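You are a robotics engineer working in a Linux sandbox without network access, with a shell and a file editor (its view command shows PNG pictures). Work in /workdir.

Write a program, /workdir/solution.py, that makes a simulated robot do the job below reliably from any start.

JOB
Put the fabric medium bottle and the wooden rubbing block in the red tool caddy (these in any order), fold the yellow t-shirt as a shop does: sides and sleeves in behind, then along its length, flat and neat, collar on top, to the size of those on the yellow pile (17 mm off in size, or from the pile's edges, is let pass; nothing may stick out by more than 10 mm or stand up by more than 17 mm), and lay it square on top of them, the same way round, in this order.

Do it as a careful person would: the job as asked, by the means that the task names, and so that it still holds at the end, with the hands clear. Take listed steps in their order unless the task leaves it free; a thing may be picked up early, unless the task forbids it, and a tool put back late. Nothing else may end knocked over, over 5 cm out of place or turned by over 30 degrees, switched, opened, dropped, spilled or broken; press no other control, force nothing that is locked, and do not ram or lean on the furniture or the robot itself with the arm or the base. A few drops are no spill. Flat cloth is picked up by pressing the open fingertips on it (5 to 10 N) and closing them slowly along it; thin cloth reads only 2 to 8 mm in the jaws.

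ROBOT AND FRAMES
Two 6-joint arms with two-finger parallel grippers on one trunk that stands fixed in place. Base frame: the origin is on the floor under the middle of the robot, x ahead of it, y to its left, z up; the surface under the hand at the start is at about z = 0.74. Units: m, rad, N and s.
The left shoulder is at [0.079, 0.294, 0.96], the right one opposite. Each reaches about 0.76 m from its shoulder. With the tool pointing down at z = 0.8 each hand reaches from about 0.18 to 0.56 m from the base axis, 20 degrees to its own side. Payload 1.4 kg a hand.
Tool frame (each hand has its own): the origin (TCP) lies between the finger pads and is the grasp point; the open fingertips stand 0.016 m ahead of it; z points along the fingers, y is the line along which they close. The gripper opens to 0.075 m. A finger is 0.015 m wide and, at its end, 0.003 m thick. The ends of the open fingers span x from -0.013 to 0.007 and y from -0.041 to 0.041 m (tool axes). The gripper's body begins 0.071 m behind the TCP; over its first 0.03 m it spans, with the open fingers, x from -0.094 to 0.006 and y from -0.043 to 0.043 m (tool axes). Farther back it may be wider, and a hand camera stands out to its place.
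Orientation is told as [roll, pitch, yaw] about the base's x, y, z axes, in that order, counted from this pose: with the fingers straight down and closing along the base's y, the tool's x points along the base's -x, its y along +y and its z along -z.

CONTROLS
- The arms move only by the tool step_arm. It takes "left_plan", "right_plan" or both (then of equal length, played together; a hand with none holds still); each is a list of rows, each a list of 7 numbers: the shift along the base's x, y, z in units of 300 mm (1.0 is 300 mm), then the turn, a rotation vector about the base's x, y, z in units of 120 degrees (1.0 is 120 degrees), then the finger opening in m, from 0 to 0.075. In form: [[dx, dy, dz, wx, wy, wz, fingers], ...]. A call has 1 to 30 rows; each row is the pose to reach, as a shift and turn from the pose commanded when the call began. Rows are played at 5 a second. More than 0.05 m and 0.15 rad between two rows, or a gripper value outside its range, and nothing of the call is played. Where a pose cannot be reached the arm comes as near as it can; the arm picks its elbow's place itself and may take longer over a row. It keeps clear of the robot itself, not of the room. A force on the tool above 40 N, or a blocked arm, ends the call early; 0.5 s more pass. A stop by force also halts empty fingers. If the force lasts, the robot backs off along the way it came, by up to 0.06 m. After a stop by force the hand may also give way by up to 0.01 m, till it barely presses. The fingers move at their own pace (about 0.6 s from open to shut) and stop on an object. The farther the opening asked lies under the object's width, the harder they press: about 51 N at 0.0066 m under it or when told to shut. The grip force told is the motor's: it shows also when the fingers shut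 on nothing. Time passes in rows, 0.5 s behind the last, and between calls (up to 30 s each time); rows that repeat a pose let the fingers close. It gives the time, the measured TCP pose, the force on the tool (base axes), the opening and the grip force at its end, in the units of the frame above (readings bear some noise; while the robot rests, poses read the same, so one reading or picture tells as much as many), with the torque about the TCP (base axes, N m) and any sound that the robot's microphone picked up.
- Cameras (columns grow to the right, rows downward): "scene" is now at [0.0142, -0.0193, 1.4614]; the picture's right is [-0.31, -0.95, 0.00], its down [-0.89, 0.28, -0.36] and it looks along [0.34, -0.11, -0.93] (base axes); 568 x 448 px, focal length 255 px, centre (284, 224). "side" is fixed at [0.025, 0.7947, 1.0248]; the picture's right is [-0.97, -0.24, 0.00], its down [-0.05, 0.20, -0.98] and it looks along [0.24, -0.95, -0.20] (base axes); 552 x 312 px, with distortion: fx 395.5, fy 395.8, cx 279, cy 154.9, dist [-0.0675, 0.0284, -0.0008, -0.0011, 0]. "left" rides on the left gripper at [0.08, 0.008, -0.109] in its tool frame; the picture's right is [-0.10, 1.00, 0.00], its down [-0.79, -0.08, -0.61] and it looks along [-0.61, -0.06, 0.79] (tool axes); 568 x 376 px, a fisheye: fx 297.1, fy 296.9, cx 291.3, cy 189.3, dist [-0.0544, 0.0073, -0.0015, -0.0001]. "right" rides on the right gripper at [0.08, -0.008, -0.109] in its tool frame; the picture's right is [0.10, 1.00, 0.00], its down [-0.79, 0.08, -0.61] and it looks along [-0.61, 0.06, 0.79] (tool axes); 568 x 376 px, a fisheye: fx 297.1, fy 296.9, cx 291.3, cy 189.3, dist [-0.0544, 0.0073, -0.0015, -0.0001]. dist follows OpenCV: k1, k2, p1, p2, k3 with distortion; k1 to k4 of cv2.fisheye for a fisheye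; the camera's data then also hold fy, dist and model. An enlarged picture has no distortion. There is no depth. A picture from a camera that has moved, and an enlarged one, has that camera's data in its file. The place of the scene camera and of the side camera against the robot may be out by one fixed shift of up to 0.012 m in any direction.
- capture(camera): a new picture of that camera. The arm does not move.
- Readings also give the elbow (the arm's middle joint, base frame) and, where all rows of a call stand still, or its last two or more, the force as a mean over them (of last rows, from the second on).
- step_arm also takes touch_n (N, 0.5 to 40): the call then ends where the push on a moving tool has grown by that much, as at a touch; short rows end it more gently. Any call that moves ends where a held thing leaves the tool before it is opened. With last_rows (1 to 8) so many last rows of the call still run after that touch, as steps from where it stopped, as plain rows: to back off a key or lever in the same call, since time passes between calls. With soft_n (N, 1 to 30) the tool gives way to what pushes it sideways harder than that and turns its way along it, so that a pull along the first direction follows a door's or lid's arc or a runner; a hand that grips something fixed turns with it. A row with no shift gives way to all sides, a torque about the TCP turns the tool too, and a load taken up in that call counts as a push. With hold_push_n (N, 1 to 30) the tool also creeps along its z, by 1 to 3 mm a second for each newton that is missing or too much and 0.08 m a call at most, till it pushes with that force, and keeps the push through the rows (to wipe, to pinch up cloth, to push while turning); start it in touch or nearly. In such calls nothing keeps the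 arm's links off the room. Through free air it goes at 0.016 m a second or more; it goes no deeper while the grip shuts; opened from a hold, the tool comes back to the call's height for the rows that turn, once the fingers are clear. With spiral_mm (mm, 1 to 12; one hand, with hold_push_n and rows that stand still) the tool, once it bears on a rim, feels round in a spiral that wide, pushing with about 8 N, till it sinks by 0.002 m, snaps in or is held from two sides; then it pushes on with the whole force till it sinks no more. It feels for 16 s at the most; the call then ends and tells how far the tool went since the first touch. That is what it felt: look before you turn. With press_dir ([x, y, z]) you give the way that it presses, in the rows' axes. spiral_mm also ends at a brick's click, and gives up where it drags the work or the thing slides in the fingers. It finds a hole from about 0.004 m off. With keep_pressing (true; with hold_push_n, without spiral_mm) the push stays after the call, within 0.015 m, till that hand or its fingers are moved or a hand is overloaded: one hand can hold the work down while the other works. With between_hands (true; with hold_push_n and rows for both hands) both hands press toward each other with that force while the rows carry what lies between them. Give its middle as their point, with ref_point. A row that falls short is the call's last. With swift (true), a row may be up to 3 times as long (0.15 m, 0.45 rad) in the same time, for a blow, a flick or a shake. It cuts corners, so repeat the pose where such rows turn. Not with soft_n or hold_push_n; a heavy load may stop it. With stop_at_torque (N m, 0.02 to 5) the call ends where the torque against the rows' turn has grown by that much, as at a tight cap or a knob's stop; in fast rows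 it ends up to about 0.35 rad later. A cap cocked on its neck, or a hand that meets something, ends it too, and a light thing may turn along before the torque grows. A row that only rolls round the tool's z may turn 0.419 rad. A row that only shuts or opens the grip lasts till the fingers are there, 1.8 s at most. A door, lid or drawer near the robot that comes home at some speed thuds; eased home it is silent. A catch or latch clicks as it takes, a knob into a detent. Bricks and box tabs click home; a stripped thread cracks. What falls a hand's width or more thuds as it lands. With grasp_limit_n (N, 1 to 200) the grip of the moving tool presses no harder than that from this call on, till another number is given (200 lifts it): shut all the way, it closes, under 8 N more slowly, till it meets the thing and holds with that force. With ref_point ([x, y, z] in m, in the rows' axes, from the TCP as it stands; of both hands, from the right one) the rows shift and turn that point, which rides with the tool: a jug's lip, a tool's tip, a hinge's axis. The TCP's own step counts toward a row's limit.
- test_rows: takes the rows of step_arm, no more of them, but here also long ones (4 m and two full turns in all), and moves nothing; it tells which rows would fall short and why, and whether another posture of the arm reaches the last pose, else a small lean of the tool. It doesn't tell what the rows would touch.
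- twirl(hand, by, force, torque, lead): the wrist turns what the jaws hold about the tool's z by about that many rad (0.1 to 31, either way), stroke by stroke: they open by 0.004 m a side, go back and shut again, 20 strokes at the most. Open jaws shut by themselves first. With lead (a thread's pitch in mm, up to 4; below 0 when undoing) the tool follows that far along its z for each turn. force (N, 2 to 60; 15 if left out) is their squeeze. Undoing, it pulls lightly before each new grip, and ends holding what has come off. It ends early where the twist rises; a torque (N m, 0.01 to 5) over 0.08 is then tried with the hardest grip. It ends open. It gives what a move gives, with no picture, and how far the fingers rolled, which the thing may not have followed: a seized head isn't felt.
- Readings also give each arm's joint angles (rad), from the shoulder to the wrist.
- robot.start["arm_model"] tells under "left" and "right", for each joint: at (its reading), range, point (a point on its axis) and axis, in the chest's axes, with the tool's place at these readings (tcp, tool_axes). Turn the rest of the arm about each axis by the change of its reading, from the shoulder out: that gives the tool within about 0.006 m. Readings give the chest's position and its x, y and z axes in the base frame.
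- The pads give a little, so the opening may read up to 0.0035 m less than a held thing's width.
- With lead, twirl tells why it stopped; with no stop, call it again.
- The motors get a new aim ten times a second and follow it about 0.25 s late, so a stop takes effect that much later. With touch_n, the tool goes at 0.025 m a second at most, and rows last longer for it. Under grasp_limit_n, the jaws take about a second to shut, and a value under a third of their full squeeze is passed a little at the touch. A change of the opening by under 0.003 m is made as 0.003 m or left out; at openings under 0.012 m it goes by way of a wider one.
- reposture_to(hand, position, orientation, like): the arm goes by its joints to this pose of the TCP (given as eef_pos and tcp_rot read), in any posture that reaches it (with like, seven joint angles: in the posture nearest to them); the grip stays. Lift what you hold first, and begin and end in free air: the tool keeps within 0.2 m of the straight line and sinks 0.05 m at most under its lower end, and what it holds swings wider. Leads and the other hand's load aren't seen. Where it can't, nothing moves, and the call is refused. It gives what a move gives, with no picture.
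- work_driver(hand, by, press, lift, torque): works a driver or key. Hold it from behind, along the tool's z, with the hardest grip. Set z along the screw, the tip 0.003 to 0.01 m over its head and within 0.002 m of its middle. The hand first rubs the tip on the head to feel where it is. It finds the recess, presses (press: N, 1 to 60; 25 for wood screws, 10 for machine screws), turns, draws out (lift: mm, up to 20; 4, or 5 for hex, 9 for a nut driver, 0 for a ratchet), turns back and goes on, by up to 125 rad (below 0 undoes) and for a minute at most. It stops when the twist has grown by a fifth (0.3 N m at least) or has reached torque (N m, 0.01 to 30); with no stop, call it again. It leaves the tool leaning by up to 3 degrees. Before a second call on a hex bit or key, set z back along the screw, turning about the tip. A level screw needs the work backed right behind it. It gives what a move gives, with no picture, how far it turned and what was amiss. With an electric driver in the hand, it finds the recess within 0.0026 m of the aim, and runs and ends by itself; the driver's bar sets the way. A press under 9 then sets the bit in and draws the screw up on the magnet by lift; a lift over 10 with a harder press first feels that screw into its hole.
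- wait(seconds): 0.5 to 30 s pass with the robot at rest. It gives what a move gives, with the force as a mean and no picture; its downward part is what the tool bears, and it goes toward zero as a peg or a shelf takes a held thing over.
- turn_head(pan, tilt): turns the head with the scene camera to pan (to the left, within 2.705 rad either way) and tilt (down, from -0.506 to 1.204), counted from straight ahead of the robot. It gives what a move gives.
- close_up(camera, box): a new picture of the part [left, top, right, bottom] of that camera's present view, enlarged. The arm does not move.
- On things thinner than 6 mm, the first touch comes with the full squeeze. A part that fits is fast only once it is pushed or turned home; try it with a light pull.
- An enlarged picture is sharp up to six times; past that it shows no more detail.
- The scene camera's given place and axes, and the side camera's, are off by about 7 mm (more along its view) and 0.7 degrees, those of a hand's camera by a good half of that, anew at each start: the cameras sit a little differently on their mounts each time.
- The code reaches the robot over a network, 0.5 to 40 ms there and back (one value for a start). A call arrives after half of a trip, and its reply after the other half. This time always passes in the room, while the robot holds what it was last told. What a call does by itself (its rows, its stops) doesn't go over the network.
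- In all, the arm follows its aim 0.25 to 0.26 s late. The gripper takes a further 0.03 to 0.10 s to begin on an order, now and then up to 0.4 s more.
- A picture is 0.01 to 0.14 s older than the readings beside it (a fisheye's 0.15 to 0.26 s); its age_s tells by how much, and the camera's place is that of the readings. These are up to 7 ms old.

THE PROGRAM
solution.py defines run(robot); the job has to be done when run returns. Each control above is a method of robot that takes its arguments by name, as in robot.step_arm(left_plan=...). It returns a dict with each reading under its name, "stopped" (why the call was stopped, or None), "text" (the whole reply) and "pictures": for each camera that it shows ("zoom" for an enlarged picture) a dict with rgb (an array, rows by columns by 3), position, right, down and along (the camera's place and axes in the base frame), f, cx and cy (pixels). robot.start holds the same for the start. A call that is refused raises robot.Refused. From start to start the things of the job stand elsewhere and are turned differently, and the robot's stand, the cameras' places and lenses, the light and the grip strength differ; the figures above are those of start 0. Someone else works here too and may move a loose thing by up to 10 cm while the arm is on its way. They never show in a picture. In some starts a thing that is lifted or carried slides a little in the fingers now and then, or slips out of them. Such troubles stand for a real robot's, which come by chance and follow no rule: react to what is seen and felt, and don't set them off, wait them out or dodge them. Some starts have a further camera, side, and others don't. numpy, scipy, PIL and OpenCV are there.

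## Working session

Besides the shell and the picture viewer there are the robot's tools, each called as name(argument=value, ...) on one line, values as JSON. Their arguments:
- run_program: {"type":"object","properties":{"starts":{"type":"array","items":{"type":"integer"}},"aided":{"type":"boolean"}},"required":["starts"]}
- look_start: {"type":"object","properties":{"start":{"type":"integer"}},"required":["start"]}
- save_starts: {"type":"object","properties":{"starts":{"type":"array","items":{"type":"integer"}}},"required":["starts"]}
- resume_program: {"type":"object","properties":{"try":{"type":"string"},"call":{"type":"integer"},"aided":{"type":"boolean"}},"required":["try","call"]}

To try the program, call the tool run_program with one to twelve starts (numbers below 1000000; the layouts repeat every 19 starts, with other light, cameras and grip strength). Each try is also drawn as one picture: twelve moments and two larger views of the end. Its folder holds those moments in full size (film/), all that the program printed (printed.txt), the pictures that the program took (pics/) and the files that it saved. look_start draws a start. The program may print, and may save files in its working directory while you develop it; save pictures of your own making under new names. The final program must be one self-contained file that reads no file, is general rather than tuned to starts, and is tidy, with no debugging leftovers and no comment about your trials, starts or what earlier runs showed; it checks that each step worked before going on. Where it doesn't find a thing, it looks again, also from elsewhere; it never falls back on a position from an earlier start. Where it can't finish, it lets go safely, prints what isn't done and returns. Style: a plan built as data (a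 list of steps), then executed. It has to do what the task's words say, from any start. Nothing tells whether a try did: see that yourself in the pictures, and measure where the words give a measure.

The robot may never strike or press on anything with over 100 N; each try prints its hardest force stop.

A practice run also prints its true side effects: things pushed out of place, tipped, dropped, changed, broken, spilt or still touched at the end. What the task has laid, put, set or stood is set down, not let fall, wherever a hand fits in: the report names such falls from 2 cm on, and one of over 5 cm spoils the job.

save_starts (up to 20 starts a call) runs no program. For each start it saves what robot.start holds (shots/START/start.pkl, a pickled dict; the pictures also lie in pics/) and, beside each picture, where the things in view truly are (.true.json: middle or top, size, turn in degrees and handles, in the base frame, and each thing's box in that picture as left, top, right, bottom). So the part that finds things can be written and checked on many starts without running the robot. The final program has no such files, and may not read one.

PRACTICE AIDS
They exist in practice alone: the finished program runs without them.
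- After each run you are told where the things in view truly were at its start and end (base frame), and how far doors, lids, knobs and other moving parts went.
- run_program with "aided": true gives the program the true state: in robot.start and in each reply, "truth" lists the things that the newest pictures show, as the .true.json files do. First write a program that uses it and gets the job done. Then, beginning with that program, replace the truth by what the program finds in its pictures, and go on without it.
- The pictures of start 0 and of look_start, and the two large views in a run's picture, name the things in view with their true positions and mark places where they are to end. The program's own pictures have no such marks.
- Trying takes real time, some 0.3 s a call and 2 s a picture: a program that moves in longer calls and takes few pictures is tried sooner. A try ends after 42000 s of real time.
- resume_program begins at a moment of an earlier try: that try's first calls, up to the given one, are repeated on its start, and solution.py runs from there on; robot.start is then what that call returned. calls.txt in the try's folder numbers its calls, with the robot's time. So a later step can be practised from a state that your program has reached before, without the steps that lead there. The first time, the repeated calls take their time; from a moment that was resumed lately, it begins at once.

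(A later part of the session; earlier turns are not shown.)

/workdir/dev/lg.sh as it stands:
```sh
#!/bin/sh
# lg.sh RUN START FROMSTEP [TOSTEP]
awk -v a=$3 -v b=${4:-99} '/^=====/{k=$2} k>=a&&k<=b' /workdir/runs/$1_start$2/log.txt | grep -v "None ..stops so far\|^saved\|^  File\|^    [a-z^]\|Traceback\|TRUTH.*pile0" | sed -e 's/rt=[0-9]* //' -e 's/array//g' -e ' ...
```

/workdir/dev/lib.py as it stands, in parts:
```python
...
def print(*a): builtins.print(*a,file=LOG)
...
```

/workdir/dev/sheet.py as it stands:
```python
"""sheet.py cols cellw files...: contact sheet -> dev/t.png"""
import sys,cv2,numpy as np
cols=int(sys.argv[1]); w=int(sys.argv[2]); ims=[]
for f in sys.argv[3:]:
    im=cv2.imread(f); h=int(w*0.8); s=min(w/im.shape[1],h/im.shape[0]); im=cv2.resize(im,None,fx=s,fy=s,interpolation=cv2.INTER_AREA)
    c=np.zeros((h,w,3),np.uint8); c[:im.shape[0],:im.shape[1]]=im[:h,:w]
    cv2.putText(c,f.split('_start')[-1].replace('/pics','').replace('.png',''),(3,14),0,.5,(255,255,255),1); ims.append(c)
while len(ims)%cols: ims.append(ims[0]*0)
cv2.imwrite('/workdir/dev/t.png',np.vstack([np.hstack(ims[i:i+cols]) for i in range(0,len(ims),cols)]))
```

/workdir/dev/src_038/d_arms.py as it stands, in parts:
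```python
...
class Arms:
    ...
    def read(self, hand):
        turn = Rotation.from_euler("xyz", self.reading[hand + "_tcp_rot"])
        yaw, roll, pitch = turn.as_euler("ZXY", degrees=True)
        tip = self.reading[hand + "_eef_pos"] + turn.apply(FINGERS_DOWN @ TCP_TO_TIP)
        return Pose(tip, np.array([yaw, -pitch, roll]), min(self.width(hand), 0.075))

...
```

```bash
cd /workdir; cat > dev/rt.py <<'E'
import sys,re,glob
for r in sys.argv[1:]:
  for d in sorted(glob.glob(f'runs/{r}_start*')):
    t=open(d+'/log.txt').read()
    if '===== 10' not in t: continue
    L=t.split('===== 10')[1].split('\n'); out=[]
    for i,l in enumerate(L):
        m=re.search(r'p=\[\s*(\S+)\s+(\S+)\s+(\S+?)\s*\].*lean=\[\s*(\S+)\s+(\S+)',l)
        if 'touch_down' in l and 'touch_down' not in L[i+1]: out.append(f"T({float(m[1]):.2f},{float(m[2]):.2f}) z{float(m[3])*1000-740:.0f} p{m[5]}")
        elif m and ' push_pile<' in l and int(re.search(r'n=(\d+)',l)[1])>5: out.append(f"->{float(m[2]):.2f} z{float(m[3])*1000-740:.0f}")
        elif l.startswith('TRUTH home pile'): c=eval(l[l.index('{'):]); out.append(f"[{c['centre'][0]:.3f},{c['centre'][1]:.3f},{c['yaw']+90:.0f}]")
        elif l.startswith('    !'): out.append(l.strip()[:60])
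    print(d[5:],' '.join(out))
E
python3 dev/rt.py 035 036 037 038
```

```text
035_start10 T(0.35,0.03) z-2 p-2 ->-0.28 z6 [0.330,-0.372,-7] [0.340,-0.378,-9] T(0.33,-0.27) z-4 p-12 ->-0.45 z7 [0.315,-0.536,-10] [0.324,-0.542,-12] T(0.31,-0.43) z-1 p-12 [0.315,-0.536,-10] [0.324,-0.542,-12] T(0.31,-0.43) z-2 p-12 [0.314,-0.539,-11] [0.324,-0.545,-13] T(0.31,-0.43) z-1 p-12 [0.314,-0.539,-11] [0.324,-0.545,-13]
035_start12 T(0.36,0.02) z1 p-6 ->-0.30 z6 [0.339,-0.407,-2] [0.351,-0.409,-6] T(0.34,-0.29) z-2 p-13 ->-0.48 z9 [0.319,-0.591,-1] [0.330,-0.591,-5] T(0.31,-0.47) z6 p45 [0.313,-0.629,-1] [0.324,-0.626,-4] T(0.30,-0.51) z6 p45 [0.312,-0.633,1] [0.323,-0.628,-2] T(0.29,-0.51) z7 p45 [0.311,-0.636,2] [0.321,-0.631,-1]
035_start18 T(0.35,0.04) z-2 p-2 ->-0.27 z5 [0.337,-0.376,-11] [0.347,-0.377,-11] T(0.34,-0.26) z-6 p-12 ->-0.39 z3 [0.314,-0.488,-15] [0.325,-0.487,-16] T(0.33,-0.37) z-6 p-12 [0.313,-0.492,-17] [0.323,-0.490,-18] T(0.33,-0.38) z-6 p-12 [0.311,-0.496,-19] [0.321,-0.493,-19] T(0.33,-0.38) z-5 p-12 [0.311,-0.496,-19] [0.321,-0.493,-19]
035_start2 T(0.34,-0.03) z4 p-12 ->-0.34 z12 [0.358,-0.438,-10] [0.367,-0.442,-10] T(0.37,-0.33) z2 p-21 ->-0.55 z12 [0.365,-0.654,-19] [0.374,-0.653,-20] T(0.39,-0.54) z6 p45 ->-0.59 z13 [0.369,-0.691,-20] [0.377,-0.688,-21] T(0.40,-0.59) z10 p45 ->-0.59 z15 [0.366,-0.694,-20] [0.374,-0.691,-21] T(0.40,-0.59) z9 p45 ->-0.59 z14 [0.365,-0.695,-20] [0.373,-0.692,-20]
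035_start4 T(0.35,0.02) z8 p-12 ->-0.30 z14 [0.395,-0.405,-13] [0.408,-0.408,-13] T(0.41,-0.29) z4 p-12 [0.382,-0.484,-19] [0.395,-0.483,-18] T(0.41,-0.37) z4 p-12 ->-0.38 z12 [0.376,-0.491,-19] [0.389,-0.491,-18] T(0.41,-0.38) z4 p-12 ->-0.38 z10 [0.372,-0.498,-20] [0.385,-0.497,-19] T(0.40,-0.38) z5 p-12 [0.367,-0.503,-20] [0.380,-0.503,-19]
036_start10 T(0.35,0.03) z-1 p-2 ->-0.22 z7 [0.354,-0.320,3] [0.364,-0.317,0] T(0.35,-0.21) z-3 p-12 ->-0.35 z8 [0.359,-0.449,3] [0.371,-0.446,0] T(0.36,-0.34) z-1 p-12 ->-0.44 z13 [0.366,-0.537,3] [0.375,-0.532,-1]
036_start28 T(0.39,0.05) z6 p4 ->-0.20 z12 [0.406,-0.305,18] [0.416,-0.296,16] T(0.39,-0.19) z2 p-12 ->-0.40 z15 [0.473,-0.498,15] [0.483,-0.487,16] T(0.46,-0.38) z0 p-12 ->-0.48 z15 [0.491,-0.586,2] [0.504,-0.575,5]
036_start40 T(0.34,-0.04) z0 p-12 ->-0.28 z9 [0.359,-0.389,9] [0.371,-0.380,6] T(0.35,-0.28) z6 p45 ->-0.38 z20 ! stopped in row 8 (right hand): the force on the tool passe [0.367,-0.473,10] [0.379,-0.459,8] T(0.36,-0.36) z6 p45 ->-0.43 z20 ! stopped in row 7 (right hand): the force on the tool passe [0.374,-0.526,14] [0.386,-0.511,11] T(0.36,-0.42) z7 p45 ->-0.47 z19 ! stopped in row 6 (right hand): the force on the tool passe [0.382,-0.564,18] [0.393,-0.550,15] T(0.36,-0.46) z7 p44 [0.382,-0.564,18] [0.393,-0.550,15] T(0.36,-0.46) z8 p44 [0.382,-0.564,18] [0.393,-0.550,15]
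036_start7 T(0.36,0.03) z2 p-2 ->-0.22 z9 [0.393,-0.312,17] [0.403,-0.302,14] T(0.36,-0.20) z-3 p-12 ->-0.39 z14 [0.443,-0.483,12] [0.454,-0.465,13] T(0.43,-0.37) z-3 p-12 ->-0.48 z13 [0.459,-0.575,-1] [0.472,-0.565,0]
037_start12 ->0.02 z21 T(0.37,0.02) z1 p-4 ->-0.23 z8 [0.330,-0.338,-7] [0.340,-0.338,-7] ->-0.22 z17 T(0.35,-0.22) z-3 p-12 ->-0.41 z4 [0.316,-0.526,-8] [0.327,-0.524,-9] ->-0.39 z18 T(0.35,-0.39) z-4 p-12 ->-0.50 z3 [0.320,-0.620,-5] [0.330,-0.614,-5]
037_start40 ->-0.04 z18 T(0.35,-0.04) z2 p-12 ->-0.28 z11 [0.404,-0.390,4] [0.420,-0.382,2] ->-0.29 z20 T(0.43,-0.29) z15 p-13 ->-0.48 z26 [0.393,-0.585,-2] [0.401,-0.486,3] ->-0.34 z19 T(0.41,-0.34) z1 p-12 ->-0.48 z10 [0.404,-0.674,0] [0.411,-0.576,3] ->-0.43 z18 T(0.42,-0.43) z2 p-12 ->-0.57 z8
037_start9 ->0.03 z18 T(0.37,0.03) z5 p-4 ->-0.22 z7 [0.435,-0.307,26] [0.442,-0.302,24] ->-0.21 z18 T(0.40,-0.21) z1 p-12 ->-0.39 z15 [0.504,-0.489,12] [0.514,-0.472,13] ->-0.39 z19 T(0.51,-0.39) z1 p-12 ->-0.49 z10 [0.483,-0.595,-8] [0.494,-0.591,-7]
038_start12 ->0.01 z20 T(0.36,0.02) z6 p-6 ->-0.16 z15 T(0.35,-0.16) z14 p-20 ->-0.34 z23 T(0.34,-0.34) z22 p-20 ->-0.52 z32 [0.327,-0.607,-10] [0.333,-0.432,-17]
038_start17 
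038_start40 ->-0.04 z20 T(0.36,-0.04) z5 p-12 ->-0.21 z15 T(0.39,-0.21) z14 p-20 ->-0.41 z25 T(0.43,-0.41) z23 p-21 ->-0.58 z31 [0.421,-0.504,-4] [0.430,-0.382,-4] ->-0.49 z18 T(0.45,-0.49) z11 p-12 ->-0.58 z19
038_start9 ->0.06 z16 T(0.36,0.07) z7 p4 ->-0.12 z17 T(0.32,-0.12) z16 p-20 ->-0.30 z24 T(0.41,-0.30) z21 p-20 ->-0.49 z38 [0.450,-0.389,22] [0.406,-0.264,24] ->-0.11 z18 T(0.33,-0.11) z2 p-12 ->-0.24 z13 T(0.37,-0.25) z12 p-19 ->-0.37 z24 T(0.45,-0.37) z22 p-21 ->-0.49 z37 [0.450,-0.389,22] [0.444,-0.331,27] ->-0.18 z17 T(0.36,-0.18) z2 p-12 ->-0.32 z12 T(0.44,-0.32) z12 p-20 ->-0.49 z27 [0.450,-0.389,22] [0.520,-0.588,16]
```

```bash
cd /workdir; cat dev/pk.py dev/tr.py dev/fin.py; ls runs/038_start14 | head -30; grep -h "measure_packet\|^width\|see_folded" runs/038_start14/log.txt | cut -c1-200
```

```text
"""pk.py RUN starts caller cols w : pictures taken by calls whose log line holds `caller`"""
import sys,glob,re,os
run,starts,caller,cols,w=sys.argv[1:6]
out=[]
for s in starts.split(','):
    d=f'/workdir/runs/{run}_start{s}'
    pics=sorted(f for f in glob.glob(d+'/pics/*.png') if not f.split('/')[-1].startswith('000'))
    ev=[l for l in open(d+'/log.txt') if re.search(r" (capture|close_up) \{'camera': '(\w+)'",l)]
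    pics=pics[len(pics)-len(ev):]
    out+=[p for p,e in zip(pics,ev) if re.search(caller,e)]
os.system(f'python3 /workdir/dev/sheet.py {cols} {w} '+' '.join(out))
"""tr.py RUN starts: the true shirt at each hook, in its own frame"""
import sys,ast,numpy as np
np.set_printoptions(precision=0,suppress=True,linewidth=200)
for s in sys.argv[2].split(','):
    L=[l for l in open(f'/workdir/runs/{sys.argv[1]}_start{s}/log.txt') if l.startswith('TRUTH')]
    for i,l in enumerate(L):
        tag=l.split()[1]
        if 'yellow t-shirt' in l and tag in('strip','folded','pushed','laid','done','tidied'):
            t=ast.literal_eval(l[l.index('{'):]); c=np.array(t['corners']); c=c[np.argsort(c[:,0])]; c=np.vstack([c[:2][np.argsort(c[:2,1])],c[2:][np.argsort(c[2:,1])]])
            a=c[2:,:2].mean(0)-c[:2,:2].mean(0); a/=np.linalg.norm(a); R=np.array([a,[-a[1],a[0]]]); o=c[:,:2].mean(0)
            f=lambda x:(np.array(x)[...,:2]-o)@R.T*1000
            base=.782 if tag in('laid','done','tidied') else .74
            print(f'{s:>3} {tag:7} top {(t["top_z"]-base)*1000:3.0f} mid {(t["centre"][2]-base)*1000:3.0f} ang {np.degrees(np.arctan2(a[1],a[0])):4.0f} corners',*f(c),'neck',f(t['neck']),'hem',*f(t['own_corners'][:2]),'slv',*f(t['own_corners'][2:]))
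    print()
"""fin.py RUN starts : the shirt's true corners in the frame of the top pile shirt"""
import sys,re,ast,numpy as np
np.set_printoptions(precision=0,suppress=True,linewidth=200)
for s in sys.argv[2].split(','):
    L=[l for l in open(f'/workdir/runs/{sys.argv[1]}_start{s}/log.txt') if l.startswith('TRUTH')]
    seen=None
    for i,l in enumerate(L):
        tag=l.split()[1]
        if 'yellow t-shirt' in l and (tag in('done','home','yellow') or i>=len(L)-3):
            t=ast.literal_eval(l[l.index('{'):]); p=ast.literal_eval(L[i+1][L[i+1].index('{'):]); q=ast.literal_eval(L[i+2][L[i+2].index('{'):]) if i+2<len(L) else p
            if str(t)==seen: continue
            seen=str(t)
            a=np.radians(p['yaw']+90); R=np.array([[np.cos(a),np.sin(a)],[-np.sin(a),np.cos(a)]])
            f=lambda x:(np.array(x)[...,:2]-p['centre'][:2])@R.T*1000
            c=f(t['corners']); c=c[np.lexsort((c[:,1]>0,c[:,0]>0))]
            print(s,tag,'top',round((t['top_z']-.782)*1000),'corners',*c,'neck',f(t['neck']),'hem',*f(t['own_corners'][:2]),'slv',*f(t['own_corners'][2:]),'| pile',p['centre'][:2],p['yaw']+90,'lower',f(q['centre']),q['yaw']-p['yaw'])
calls.txt
film
film.png
log.txt
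main_used.py
pics
printed.txt
solution.py
state0.pkl
state1.pkl
state2.pkl
state3.pkl
state4.pkl
state5.pkl
state6.pkl
state7.pkl
state8.pkl
#121 t=None rt=1390 look<see_folded close_up {'camera': 'scene', 'box': [247, 153, 373, 306]}
width 0.19839294796239298 Frame(origin=array([ 0.7129, -0.1729]), angle=np.float64(-5.906039000273772)) [[ 0.     -0.0013]
#156 t=None rt=2149 look<see_folded close_up {'camera': 'scene', 'box': [252, 193, 371, 310]}
   > measure_packet (Frame(origin=array([ 0.4828, -0.1509]), angle=-5.648241214403319), np.float64(0.2291))
#175 t=None rt=2519 look<see_folded close_up {'camera': 'scene', 'box': [253, 153, 349, 243]}
   > measure_packet (Frame(origin=array([ 0.7066, -0.2167]), angle=-23.705610855932584), np.float64(0.2281))
#192 t=None rt=2950 look<see_folded close_up {'camera': 'scene', 'box': [253, 153, 349, 243]}
   > measure_packet (Frame(origin=array([ 0.7203, -0.1196]), angle=10.103381041745957), np.float64(0.229))
#208 t=None rt=3258 look<see_folded close_up {'camera': 'scene', 'box': [253, 153, 349, 243]}
   > measure_packet (Frame(origin=array([ 0.7141, -0.1888]), angle=-12.762273671605465), np.float64(0.2299))
```

```bash
cd /workdir; python3 dev/tr.py 038 14,40,4,17,9,12; python3 dev/pk.py 038 14,40,4 see_folded 5 380
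```

```text
 14 strip   top  28 mid   6 ang   -5 corners [-213.  -97.] [-200.   97.] [206. -93.] [207.  93.] neck [218.  -8.] hem [-195.   36.] [-214.  -64.] slv [110.  35.] [140. -49.]
 14 folded  top  37 mid  13 ang   -3 corners [-104. -101.] [-96. 101.] [100. -96.] [100.  96.] neck [108. -10.] hem [-38.  17.] [-18. -80.] slv [11. 26.] [ 36. -41.]
 14 pushed  top  38 mid  13 ang   -3 corners [-107. -101.] [-90. 101.] [ 98. -96.] [98. 96.] neck [107. -11.] hem [-36.  14.] [-20. -78.] slv [11. 26.] [ 34. -41.]
 14 pushed  top  37 mid  13 ang   11 corners [-101.  -98.] [-97.  98.] [  99. -100.] [ 99. 100.] neck [111.  -7.] hem [-35.  16.] [-12. -83.] slv [14. 25.] [ 38. -39.]
 14 pushed  top  37 mid  13 ang    8 corners [-103. -100.] [-94. 100.] [  96. -100.] [101. 100.] neck [111.  -8.] hem [-32.  15.] [ -7. -78.] slv [14. 27.] [ 39. -39.]

 40 strip   top  38 mid   9 ang   -8 corners [-198.  -82.] [-208.   82.] [208. -95.] [198.  95.] neck [224.   3.] hem [-195.   18.] [-170.  -23.] slv [130.  40.] [142. -48.]
 40 folded  top  52 mid  17 ang   -8 corners [-89. -96.] [-100.   96.] [ 95. -99.] [93. 99.] neck [116.  -1.] hem [-30.   7.] [  7. -31.] slv [34. 36.] [ 36. -41.]
 40 pushed  top  47 mid  16 ang   -2 corners [-88. -97.] [-95.  97.] [  94. -100.] [ 89. 100.] neck [113.  -2.] hem [-34.   2.] [  6. -30.] slv [32. 38.] [ 37. -41.]
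 40 pushed  top  45 mid  16 ang   -4 corners [-88. -96.] [-96.  96.] [  92. -100.] [ 91. 100.] neck [112.  -3.] hem [-32.   4.] [  7. -27.] slv [33. 39.] [ 37. -39.]
 40 pushed  top  46 mid  16 ang   -4 corners [-88. -92.] [-98.  92.] [  95. -100.] [ 92. 100.] neck [115.  -2.] hem [-29.   3.] [ 12. -27.] slv [35. 40.] [ 41. -38.]
 40 done    top  44 mid  13 ang    3 corners [-89. -80.] [-104.   80.] [  89. -102.] [104. 102.] neck [116.   1.] hem [102.  30.] [ 83. -20.] slv [41. 37.] [ 41. -38.]

  4 strip   top  25 mid   7 ang   -5 corners [-214.  -85.] [-205.   85.] [215. -79.] [205.  79.] neck [214.  -9.] hem [-202.   30.] [-213.  -19.] slv [114.  79.] [126. -59.]
  4 folded  top  46 mid  15 ang  -10 corners [-90. -89.] [-119.   89.] [111. -82.] [98. 82.] neck [109. -10.] hem [-41.  67.] [-51.  -2.] slv [17. 79.] [ 25. -54.]
  4 pushed  top  43 mid  14 ang  -11 corners [-97. -81.] [-120.   81.] [115. -82.] [102.  82.] neck [114. -10.] hem [-37.  64.] [-58.   2.] slv [19. 80.] [ 28. -55.]
  4 pushed  top  43 mid  14 ang  -13 corners [-98. -80.] [-120.   80.] [116. -82.] [102.  82.] neck [115. -11.] hem [-36.  63.] [-57.   3.] slv [19. 79.] [ 28. -55.]
  4 pushed  top  42 mid  14 ang  -15 corners [-98. -82.] [-119.   82.] [116. -83.] [101.  83.] neck [115. -12.] hem [-39.  62.] [-57.   2.] slv [19. 80.] [ 29. -55.]

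 17 strip   top  20 mid   6 ang   -6 corners [-210.  -97.] [-209.   97.] [213. -93.] [205.  93.] neck [219.  -7.] hem [-208.   42.] [-208.  -27.] slv [124.  58.] [134. -34.]
 17 folded  top  36 mid  14 ang   -6 corners [-97. -96.] [-104.   96.] [105. -97.] [96. 97.] neck [110.  -8.] hem [-28.  22.] [ -7. -28.] slv [22. 51.] [ 35. -31.]
 17 pushed  top  37 mid  14 ang   -7 corners [-95. -95.] [-102.   95.] [102. -97.] [94. 97.] neck [109.  -9.] hem [-27.  18.] [ -8. -25.] slv [23. 50.] [ 35. -32.]
 17 done    top  42 mid  15 ang   18 corners [ -92. -103.] [-57. 103.] [ 91. -94.] [58. 94.] neck [74. 56.] hem [35. 27.] [ 95. -37.] slv [33. 40.] [16. 12.]

  9 strip   top  24 mid   6 ang   -4 corners [-211.  -93.] [-209.   93.] [217. -89.] [203.  89.] neck [218.  -8.] hem [-209.   43.] [-209.  -24.] slv [128.  67.] [128. -54.]
  9 folded  top  39 mid  13 ang   -5 corners [-96. -89.] [-109.   89.] [106. -89.] [99. 89.] neck [110.  -8.] hem [-49.  28.] [-37. -25.] slv [21. 64.] [ 23. -51.]
  9 pushed  top  38 mid  14 ang   -3 corners [-95. -88.] [-108.   88.] [106. -89.] [97. 89.] neck [109.  -9.] hem [-46.  22.] [-35. -23.] slv [20. 63.] [ 24. -52.]
  9 done    top  29 mid   9 ang   -2 corners [-100.  -85.] [-96.  85.] [ 107. -103.] [ 89. 103.] neck [118. -18.] hem [101.  75.] [105. -23.] slv [44. 58.] [ 34. -54.]

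 12 strip   top  25 mid   7 ang   -3 corners [-202. -100.] [-212.  100.] [209. -86.] [204.  86.] neck [214.  -6.] hem [-213.   56.] [-211.  -63.] slv [126.  68.] [127. -48.]
 12 folded  top  39 mid  13 ang   -5 corners [-96. -90.] [-115.   90.] [110. -87.] [102.  87.] neck [112.  -6.] hem [-61.  72.] [-64. -42.] slv [27. 61.] [ 28. -49.]
 12 pushed  top  38 mid  14 ang   -3 corners [-101.  -81.] [-110.   81.] [112. -87.] [100.  87.] neck [112.  -6.] hem [-57.  64.] [-63. -37.] slv [26. 60.] [ 29. -50.]
 12 done    top  28 mid   9 ang   -1 corners [-102.  -85.] [-110.   85.] [110. -95.] [102.  95.] neck [115. -14.] hem [61. 89.] [ 95. -29.] slv [31. 58.] [ 38. -44.]
```

View /workdir/dev/t.png

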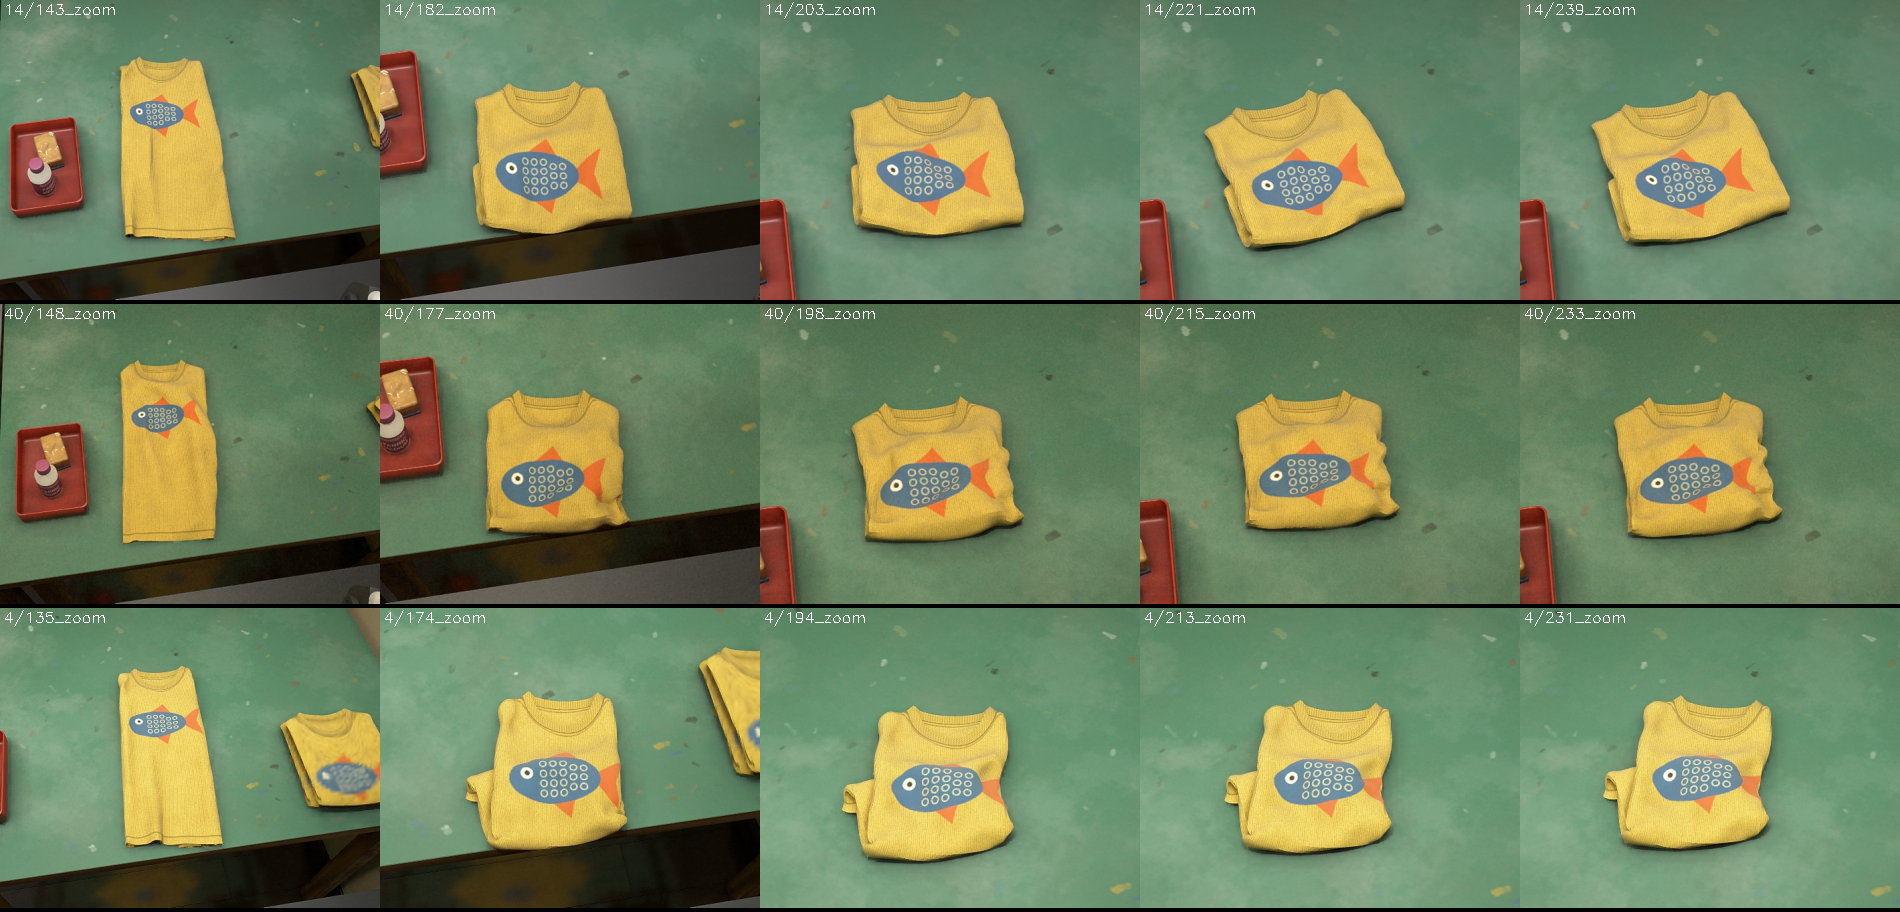

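```bash
cd /workdir; python3 dev/pk.py 038 9,12,17 'pile_view|look<hook' 8 240; grep -c "pile_view\|look<hook" runs/038_start{9,12,17}/log.txt
```

```text
runs/038_start9/log.txt:7
runs/038_start12/log.txt:7
runs/038_start17/log.txt:9
```

View /workdir/dev/t.png

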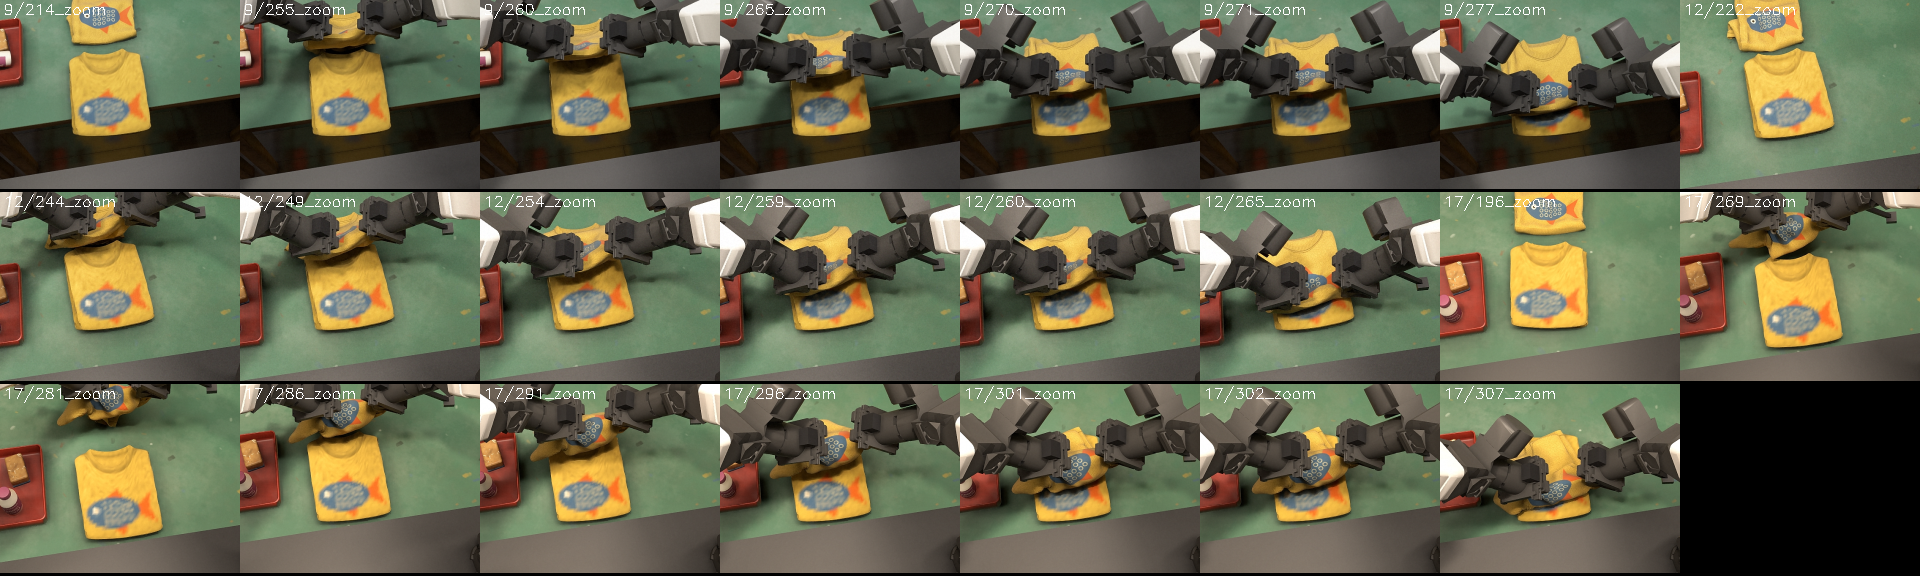

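```bash
cd /workdir; W=190 dev/lg.sh 038 17 7 9 | grep -v "reposture\|close_up\|HOOK\|wait\|TRUTH\|capture" | sed 's/rt=[0-9]* //; s/ g=.*//' | awk '/===== 9/{f=1} f||/measure_packet|see_pile/' | head -75
```

```text
 > measure_packet (Frame(origin=([ 0.4612, -0.1505]), angle=-7.789062640549712), np.float64(0.2296))
 > measure_packet (Frame(origin=([ 0.716, -0.122]), angle=-8.60233402886278), np.float64(0.2289))
 > see_pile Frame(origin=([ 0.3273, -0.6338]), angle=np.float64(5.1536725099927265))
 > see_pile Frame(origin=([ 0.3462, -0.0594]), angle=np.float64(-7.894381051428699))
===== 9 lay the shirt on the pile
#170 t=214.8 move<approach n=20 L p=[ 0.5197 -0.0338 0.812 ] e=[-5 -1 2] lean=[-99 38 3] F=[-5.2, 2.0, 1.3] w=0.045
#170 t=214.8 move<approach n=20 R p=[ 0.5071 -0.1512 0.8106] e=[1 0 1] lean=[77 36 0] F=[-7.1, -0.8, 0.0] w=0.045
 > register (([-7.4, 2. , -0.1, 0.3, 0.8, -0.1]), 310)
 > register (([-7.6, 1.3, 1. , 0.2, 0.6, 0. ]), 340)
#174 t=216.1 move<approach n=2 L p=[ 0.5282 -0.0274 0.7872] e=[-1 3 1] lean=[-98 39 3] F=[-5.9, 3.6, 1.6] w=0.045
#174 t=216.1 move<approach n=2 R p=[ 0.5029 -0.1516 0.7883] e=[-3 -1 1] lean=[77 36 1] F=[-7.4, -0.5, 0.7] w=0.045
#175 t=217.2 press_on<pinch n=2 L p=[ 0.5332 -0.0314 0.7609] e=[0 0 0] lean=[-98 38 -2] F=[-2.1, 1.5, 0.7] w=0.045
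#175 t=217.2 press_on<pinch n=2 R p=[ 0.5017 -0.1513 0.7603] e=[0 0 0] lean=[78 36 -1] F=[2.4, -0.7, 2.3] w=0.045
 ! None 
#176 t=218.3 touch_down<press_on n=3 L p=[ 0.5323 -0.0316 0.7582] e=[-1 0 6] lean=[-98 38 -2] F=[-0.6, -0.3, 2.9] w=0.045
#176 t=218.3 touch_down<press_on n=3 R p=[ 0.5045 -0.1502 0.7546] e=[3 1 6] lean=[78 36 -1] F=[-4.9, -1.0, 3.6] w=0.045
#177 t=219.5 touch_down<press_on n=3 L p=[ 0.527 -0.0319 0.7463] e=[-6 -1 6] lean=[-98 39 -3] F=[2.9, -1.8, -1.6] w=0.045
#177 t=219.5 touch_down<press_on n=3 R p=[ 0.5064 -0.1498 0.7526] e=[5 2 6] lean=[78 37 -2] F=[-3.4, -0.7, 8.5] w=0.0449
#178 t=220.6 touch_down<press_on n=3 L p=[ 0.5264 -0.0309 0.7391] e=[-7 0 6] lean=[-98 39 -4] F=[3.1, -2.3, -2.2] w=0.045
#178 t=220.6 touch_down<press_on n=3 R p=[ 0.5067 -0.1497 0.7526] e=[5 2 6] lean=[78 37 -2] F=[-3.0, -1.1, 8.4] w=0.0449
#179 t=221.9 touch_down<press_on n=3 L p=[ 0.543 -0.0412 0.7492] e=[ 10 -10 6] lean=[-98 41 1] F=[3.6, -0.8, 7.8] w=0.0448
 > register (([-0. , -0. , 0.2, -0. , -0. , -0. ]), 36)
 > register (([ 1. , 0.2, 0.9, 0. , -0.3, 0. ]), 36)
misses {'left': ([ 0.0186, -0.0089, 0. ]), 'right': ([0.0005, 0.0014, 0. ])}
#182 t=222.9 pinch<pinch_across n=1 L p=[ 0.5423 -0.0395 0.7729] e=[ 9 -8 0] lean=[-98 41 1] F=[-1.1, 0.7, 4.1] w=0.045
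#182 t=222.9 pinch<pinch_across n=1 R p=[ 0.5105 -0.1495 0.7718] e=[ 9 2 -1] lean=[78 37 -2] F=[0.2, 0.2, -2.3] w=0.045
#184 t=224.1 move<approach n=3 L p=[ 0.5234 -0.032 0.8003] e=[ 13 -10 14] lean=[-99 41 4] F=[-4.1, 7.3, 18.9] w=0.0449
#184 t=224.1 move<approach n=3 R p=[ 0.512 -0.1519 0.7884] e=[7 0 1] lean=[77 36 -1] F=[-7.6, -0.6, 0.5] w=0.045
#185 t=225.2 press_on<pinch n=2 L p=[ 0.5272 -0.0583 0.8166] e=[0 0 0] lean=[-101 50 3] F=[-5.2, 1.9, 0.6] w=0.045
#185 t=225.2 press_on<pinch n=2 R p=[ 0.5103 -0.154 0.7745] e=[0 0 0] lean=[78 35 0] F=[0.4, 0.3, -2.9] w=0.045
 ! stopped in row 2 (left hand): the force on the tool passed its limit at 44 N (the readings are from after the stop); the commanded pose is now the measured one ['stopped in row 2 (left ha
#186 t=226.3 touch_down<press_on n=3 L p=[ 0.5271 -0.0566 0.8057] e=[0 2 6] lean=[-101 49 3] F=[-10.8, 5.1, 2.2] w=0.045
#186 t=226.3 touch_down<press_on n=3 R p=[ 0.5081 -0.1543 0.7701] e=[-2 0 6] lean=[78 35 0] F=[-1.5, -0.8, 2.5] w=0.045
#187 t=227.5 touch_down<press_on n=3 L p=[ 0.5297 -0.0578 0.7995] e=[2 0 6] lean=[-101 49 3] F=[-11.0, 4.4, 2.0] w=0.045
#187 t=227.5 touch_down<press_on n=3 R p=[ 0.5078 -0.1545 0.7625] e=[-3 0 6] lean=[77 35 0] F=[0.1, -0.3, 2.4] w=0.045
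#188 t=228.6 touch_down<press_on n=3 L p=[ 0.5306 -0.0578 0.7924] e=[3 0 6] lean=[-101 50 4] F=[-0.5, 0.6, 2.4] w=0.045
#188 t=228.6 touch_down<press_on n=3 R p=[ 0.5089 -0.1542 0.7548] e=[-1 0 6] lean=[77 35 0] F=[-1.3, -0.9, 3.6] w=0.045
#189 t=229.8 touch_down<press_on n=3 L p=[ 0.5303 -0.058 0.7829] e=[3 0 6] lean=[-101 49 3] F=[-6.5, 2.9, 2.2] w=0.045
#189 t=229.8 touch_down<press_on n=3 R p=[ 0.5088 -0.1527 0.7504] e=[-1 1 6] lean=[78 36 0] F=[-2.8, -1.6, 9.6] w=0.0451
#190 t=230.9 touch_down<press_on n=3 L p=[ 0.531 -0.0578 0.7756] e=[4 0 6] lean=[-101 49 3] F=[-2.9, 2.3, 2.6] w=0.045
#190 t=230.9 touch_down<press_on n=3 R p=[ 0.5089 -0.1523 0.7506] e=[-1 2 6] lean=[78 36 0] F=[-4.2, -1.3, 7.7] w=0.0451
#191 t=232.1 touch_down<press_on n=3 L p=[ 0.5317 -0.0588 0.7676] e=[ 5 -1 6] lean=[-101 50 4] F=[0.1, 0.3, 3.5] w=0.045
#192 t=233.2 touch_down<press_on n=3 L p=[ 0.5327 -0.06 0.7629] e=[ 6 -2 6] lean=[-101 50 4] F=[-7.9, 4.2, 6.8] w=0.045
#193 t=234.3 touch_down<press_on n=3 L p=[ 0.5326 -0.0612 0.7492] e=[ 5 -3 6] lean=[-101 50 4] F=[-0.8, 1.7, 7.3] w=0.045
 > register (([-0. , -0. , 0.1, -0. , 0. , -0. ]), 0)
 > register (([-0.1, -0.1, -0.2, -0.1, 0. , -0. ]), 18)
misses {'left': ([ 0.0082, -0.0289, 0. ]), 'right': ([ 0.0026, -0.0016, 0. ])}
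#196 t=235.3 pinch<pinch_across n=1 L p=[ 0.5359 -0.0598 0.7674] e=[ 9 -2 -6] lean=[-101 50 4] F=[1.0, -0.2, -2.6] w=0.045
#196 t=235.3 pinch<pinch_across n=1 R p=[ 0.5116 -0.1528 0.7693] e=[ 1 1 -4] lean=[78 36 -1] F=[1.0, -0.3, -4.0] w=0.045
#198 t=236.8 move<approach n=4 L p=[0.5005 0.0109 0.7764] e=[ -2 4 -10] lean=[-99 37 -1] F=[7.2, -4.4, -2.4] w=0.045
#198 t=236.8 move<approach n=4 R p=[ 0.5016 -0.1506 0.7909] e=[-1 0 4] lean=[77 36 0] F=[-8.1, -0.2, 1.3] w=0.045
#199 t=237.7 press_on<pinch n=2 L p=[0.5098 0.0072 0.7547] e=[ 8 0 -1] lean=[-98 37 -1] F=[-10.8, 4.7, 0.9] w=0.045
#199 t=237.7 press_on<pinch n=2 R p=[ 0.496 -0.151 0.7605] e=[-7 -1 3] lean=[78 36 1] F=[0.4, -1.4, 3.3] w=0.045
#200 t=238.8 touch_down<press_on n=3 L p=[0.5079 0.0081 0.7469] e=[6 1 6] lean=[-98 37 -2] F=[-0.1, 0.9, 3.0] w=0.045
#200 t=238.8 touch_down<press_on n=3 R p=[ 0.4986 -0.15 0.7536] e=[-4 0 6] lean=[78 36 0] F=[-0.3, -1.5, 3.8] w=0.045
#201 t=240.0 touch_down<press_on n=3 L p=[0.5081 0.0081 0.7385] e=[6 1 6] lean=[-98 37 -2] F=[0.0, -0.7, 3.2] w=0.045
#201 t=240.0 touch_down<press_on n=3 R p=[ 0.4991 -0.1492 0.749 ] e=[-4 1 6] lean=[78 36 0] F=[-2.4, -1.4, 9.4] w=0.045
#202 t=241.2 touch_down<press_on n=3 L p=[0.5071 0.0063 0.7363] e=[ 5 -1 6] lean=[-98 38 -3] F=[-4.1, 2.6, 8.5] w=0.0451
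#202 t=241.2 touch_down<press_on n=3 R p=[ 0.4991 -0.1487 0.7492] e=[-4 2 6] lean=[78 36 0] F=[2.2, -2.2, 8.1] w=0.045
#203 t=242.3 touch_down<press_on n=3 L p=[0.507 0.006 0.7492] e=[ 5 -1 6] lean=[-98 38 -3] F=[-1.9, 2.8, 7.8] w=0.045
 > register (([ 0.1, -0.1, 0.2, -0.1, -0. , -0. ]), 28)
 > register (([ 0. , -0.1, -0.1, -0. , 0. , -0. ]), 12)
misses {'left': ([-0.0174, 0.0383, 0. ]), 'right': ([-0.0073, 0.0022, 0. ])}
#206 t=243.3 pinch<pinch_across n=1 L p=[0.5114 0.0043 0.7687] e=[ 9 -3 -4] lean=[-98 38 -2] F=[0.7, 0.3, -2.2] w=0.045
#206 t=243.3 pinch<pinch_across n=1 R p=[ 0.501 -0.149 0.7707] e=[-2 1 -2] lean=[78 36 -1] F=[-0.4, 0.1, -2.9] w=0.045
#208 t=244.6 move<approach n=3 L p=[ 0.5218 -0.0339 0.7861] e=[ 2 -3 0] lean=[-99 38 4] F=[0.6, -0.2, 2.8] w=0.045
#208 t=244.6 move<approach n=3 R p=[ 0.5078 -0.1521 0.7895] e=[-2 1 2] lean=[78 36 0] F=[-7.4, -1.2, 1.7] w=0.045
#209 t=245.7 press_on<pinch n=2 L p=[ 0.5288 -0.0306 0.7519] e=[ 9 1 -4] lean=[-98 37 -2] F=[-3.6, 1.5, 0.0] w=0.045
#209 t=245.7 press_on<pinch n=2 R p=[ 0.5052 -0.1513 0.7589] e=[-5 1 2] lean=[78 36 1] F=[0.0, -0.1, 2.9] w=0.045
#210 t=246.8 touch_down<press_on n=3 L p=[ 0.5193 -0.0264 0.7387] e=[0 5 6] lean=[-98 36 -5] F=[5.2, -2.5, -2.4] w=0.045
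#210 t=246.8 touch_down<press_on n=3 R p=[ 0.5069 -0.151 0.7525] e=[-3 2 6] lean=[78 36 0] F=[0.3, -0.5, 3.6] w=0.045
#211 t=248.5 touch_down<press_on n=3 L p=[ 0.5251 -0.03 0.7388] e=[0 0 6] lean=[-98 36 -3] F=[3.0, -1.7, -1.0] w=0.045
#211 t=248.5 touch_down<press_on n=3 R p=[ 0.5079 -0.1499 0.7496] e=[0 0 6] lean=[78 36 0] F=[-0.9, -1.4, 3.2] w=0.0451
 ! stopped in row 3 (left hand): the arm was blocked; the commanded pose is now the measured one ['stopped in row 3 (left hand): the arm was blocked; the commanded pose is now the measured o
#212 t=249.6 touch_down<press_on n=3 L p=[ 0.5375 -0.0392 0.747 ] e=[12 -9 6] lean=[-98 39 0] F=[3.6, 0.9, 11.9] w=0.0449
```

```bash
cd /workdir; grep -h "^    !" runs/038_start17/log.txt | cut -c1-420 | head -5; echo; grep -B2 -h "^    !" runs/038_start14/log.txt | sed 's/rt=[0-9]* //; s/ g=.*//' | cut -c1-260 | head -24; echo; grep -c "out of reach" runs/03[5-8]_*/log.txt | tr '\n' ' ' | sed 's/runs.//g; s/.log.txt//g'
```

```text
    ! stopped in row 12 (left hand): the force on the tool changed by as much as was asked; the commanded pose now lies on the row's line, as far along as the tool got ["stopped in row 12 (left hand): the force on the tool changed by as much as was asked; the commanded pose now lies on the row's line, as far along as the tool got"]
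    ! stopped in row 12 (left hand): the force on the tool changed by as much as was asked; the commanded pose now lies on the row's line, as far along as the tool got ["stopped in row 12 (left hand): the force on the tool changed by as much as was asked; the commanded pose now lies on the row's line, as far along as the tool got"]
    ! None ["left hand out of reach, approached as far as the arm can: row 2 (row 2: the arm can't take that pose from this posture; short by 0.006 m and 0.035 rad)"]
    ! stopped in row 2 (left hand): the force on the tool passed its limit at 44 N (the readings are from after the stop); the commanded pose is now the measured one ['stopped in row 2 (left hand): the force on the tool passed its limit at 44 N (the readings are from after the stop); the commanded pose is now the measured one']
    ! stopped in row 3 (left hand): the arm was blocked; the commanded pose is now the measured one ['stopped in row 3 (left hand): the arm was blocked; the commanded pose is now the measured one']

#34 t=36.0 move<set_in_caddy n=6 L p=[0.4079 0.1061 0.8526] e=[-3  1 -1] lean=[-9 -1  0] F=[7.2, -4.5, -1.5] w=0.0378
#35 t=40.4 set_in_caddy<put_in_caddy n=12 L p=[0.4096 0.1058 0.7708] e=[0 0 0] lean=[-10   0   0] F=[-6.7, 4.1, 0.9] w=0.0378
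    ! stopped in row 12 (left hand): the force on the tool changed by as much as was asked; the commanded pose now lies on the row's line, as far along as the tool got ["stopped in row 12 (left hand): the force on the tool changed by as much as was asked; the 
--
#58 t=62.3 settle<set_in_caddy n=1 L p=[0.5    0.0962 0.8382] e=[-2  2  0] lean=[12 24  0] F=[-4.3, 2.4, -0.9] w=0.0418
#59 t=66.5 set_in_caddy<put_in_caddy n=12 L p=[0.5024 0.0955 0.7599] e=[0 0 0] lean=[12 24  1] F=[-4.5, 2.3, -0.8] w=0.0418
    ! stopped in row 12 (left hand): the force on the tool changed by as much as was asked; the commanded pose now lies on the row's line, as far along as the tool got ["stopped in row 12 (left hand): the force on the tool changed by as much as was asked; the 
--
#187 t=228.8 press_along<slide n=6 L p=[ 0.5773 -0.1119  0.7791] e=[0 0 0] lean=[-98  45  12] F=[1.1, 0.2, 0.9] w=0.0195
#187 t=228.8 press_along<slide n=6 R p=[ 0.5686 -0.2013  0.7843] e=[0 0 0] lean=[78 37  0] F=[0.3, 1.3, -4.1] w=0.0205
    ! None ['left hand out of reach, approached as far as the arm can: row 6 (row 6: the arm is stretched; short by 0.014 m and 0.0 rad)']

035_start10:0 035_start12:0 035_start18:0 035_start2:0 035_start4:0 035_start7:2 036_start10:0 036_start12:1 036_start28:0 036_start4:0 036_start40:0 036_start7:0 037_start12:0 037_start14:0 037_start17:0 037_start4:0 037_start40:0 037_start9:0 038_start12:0 038_start14:1 038_start17:1 038_start4:0 038_start40:0 038_start9:0 
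```

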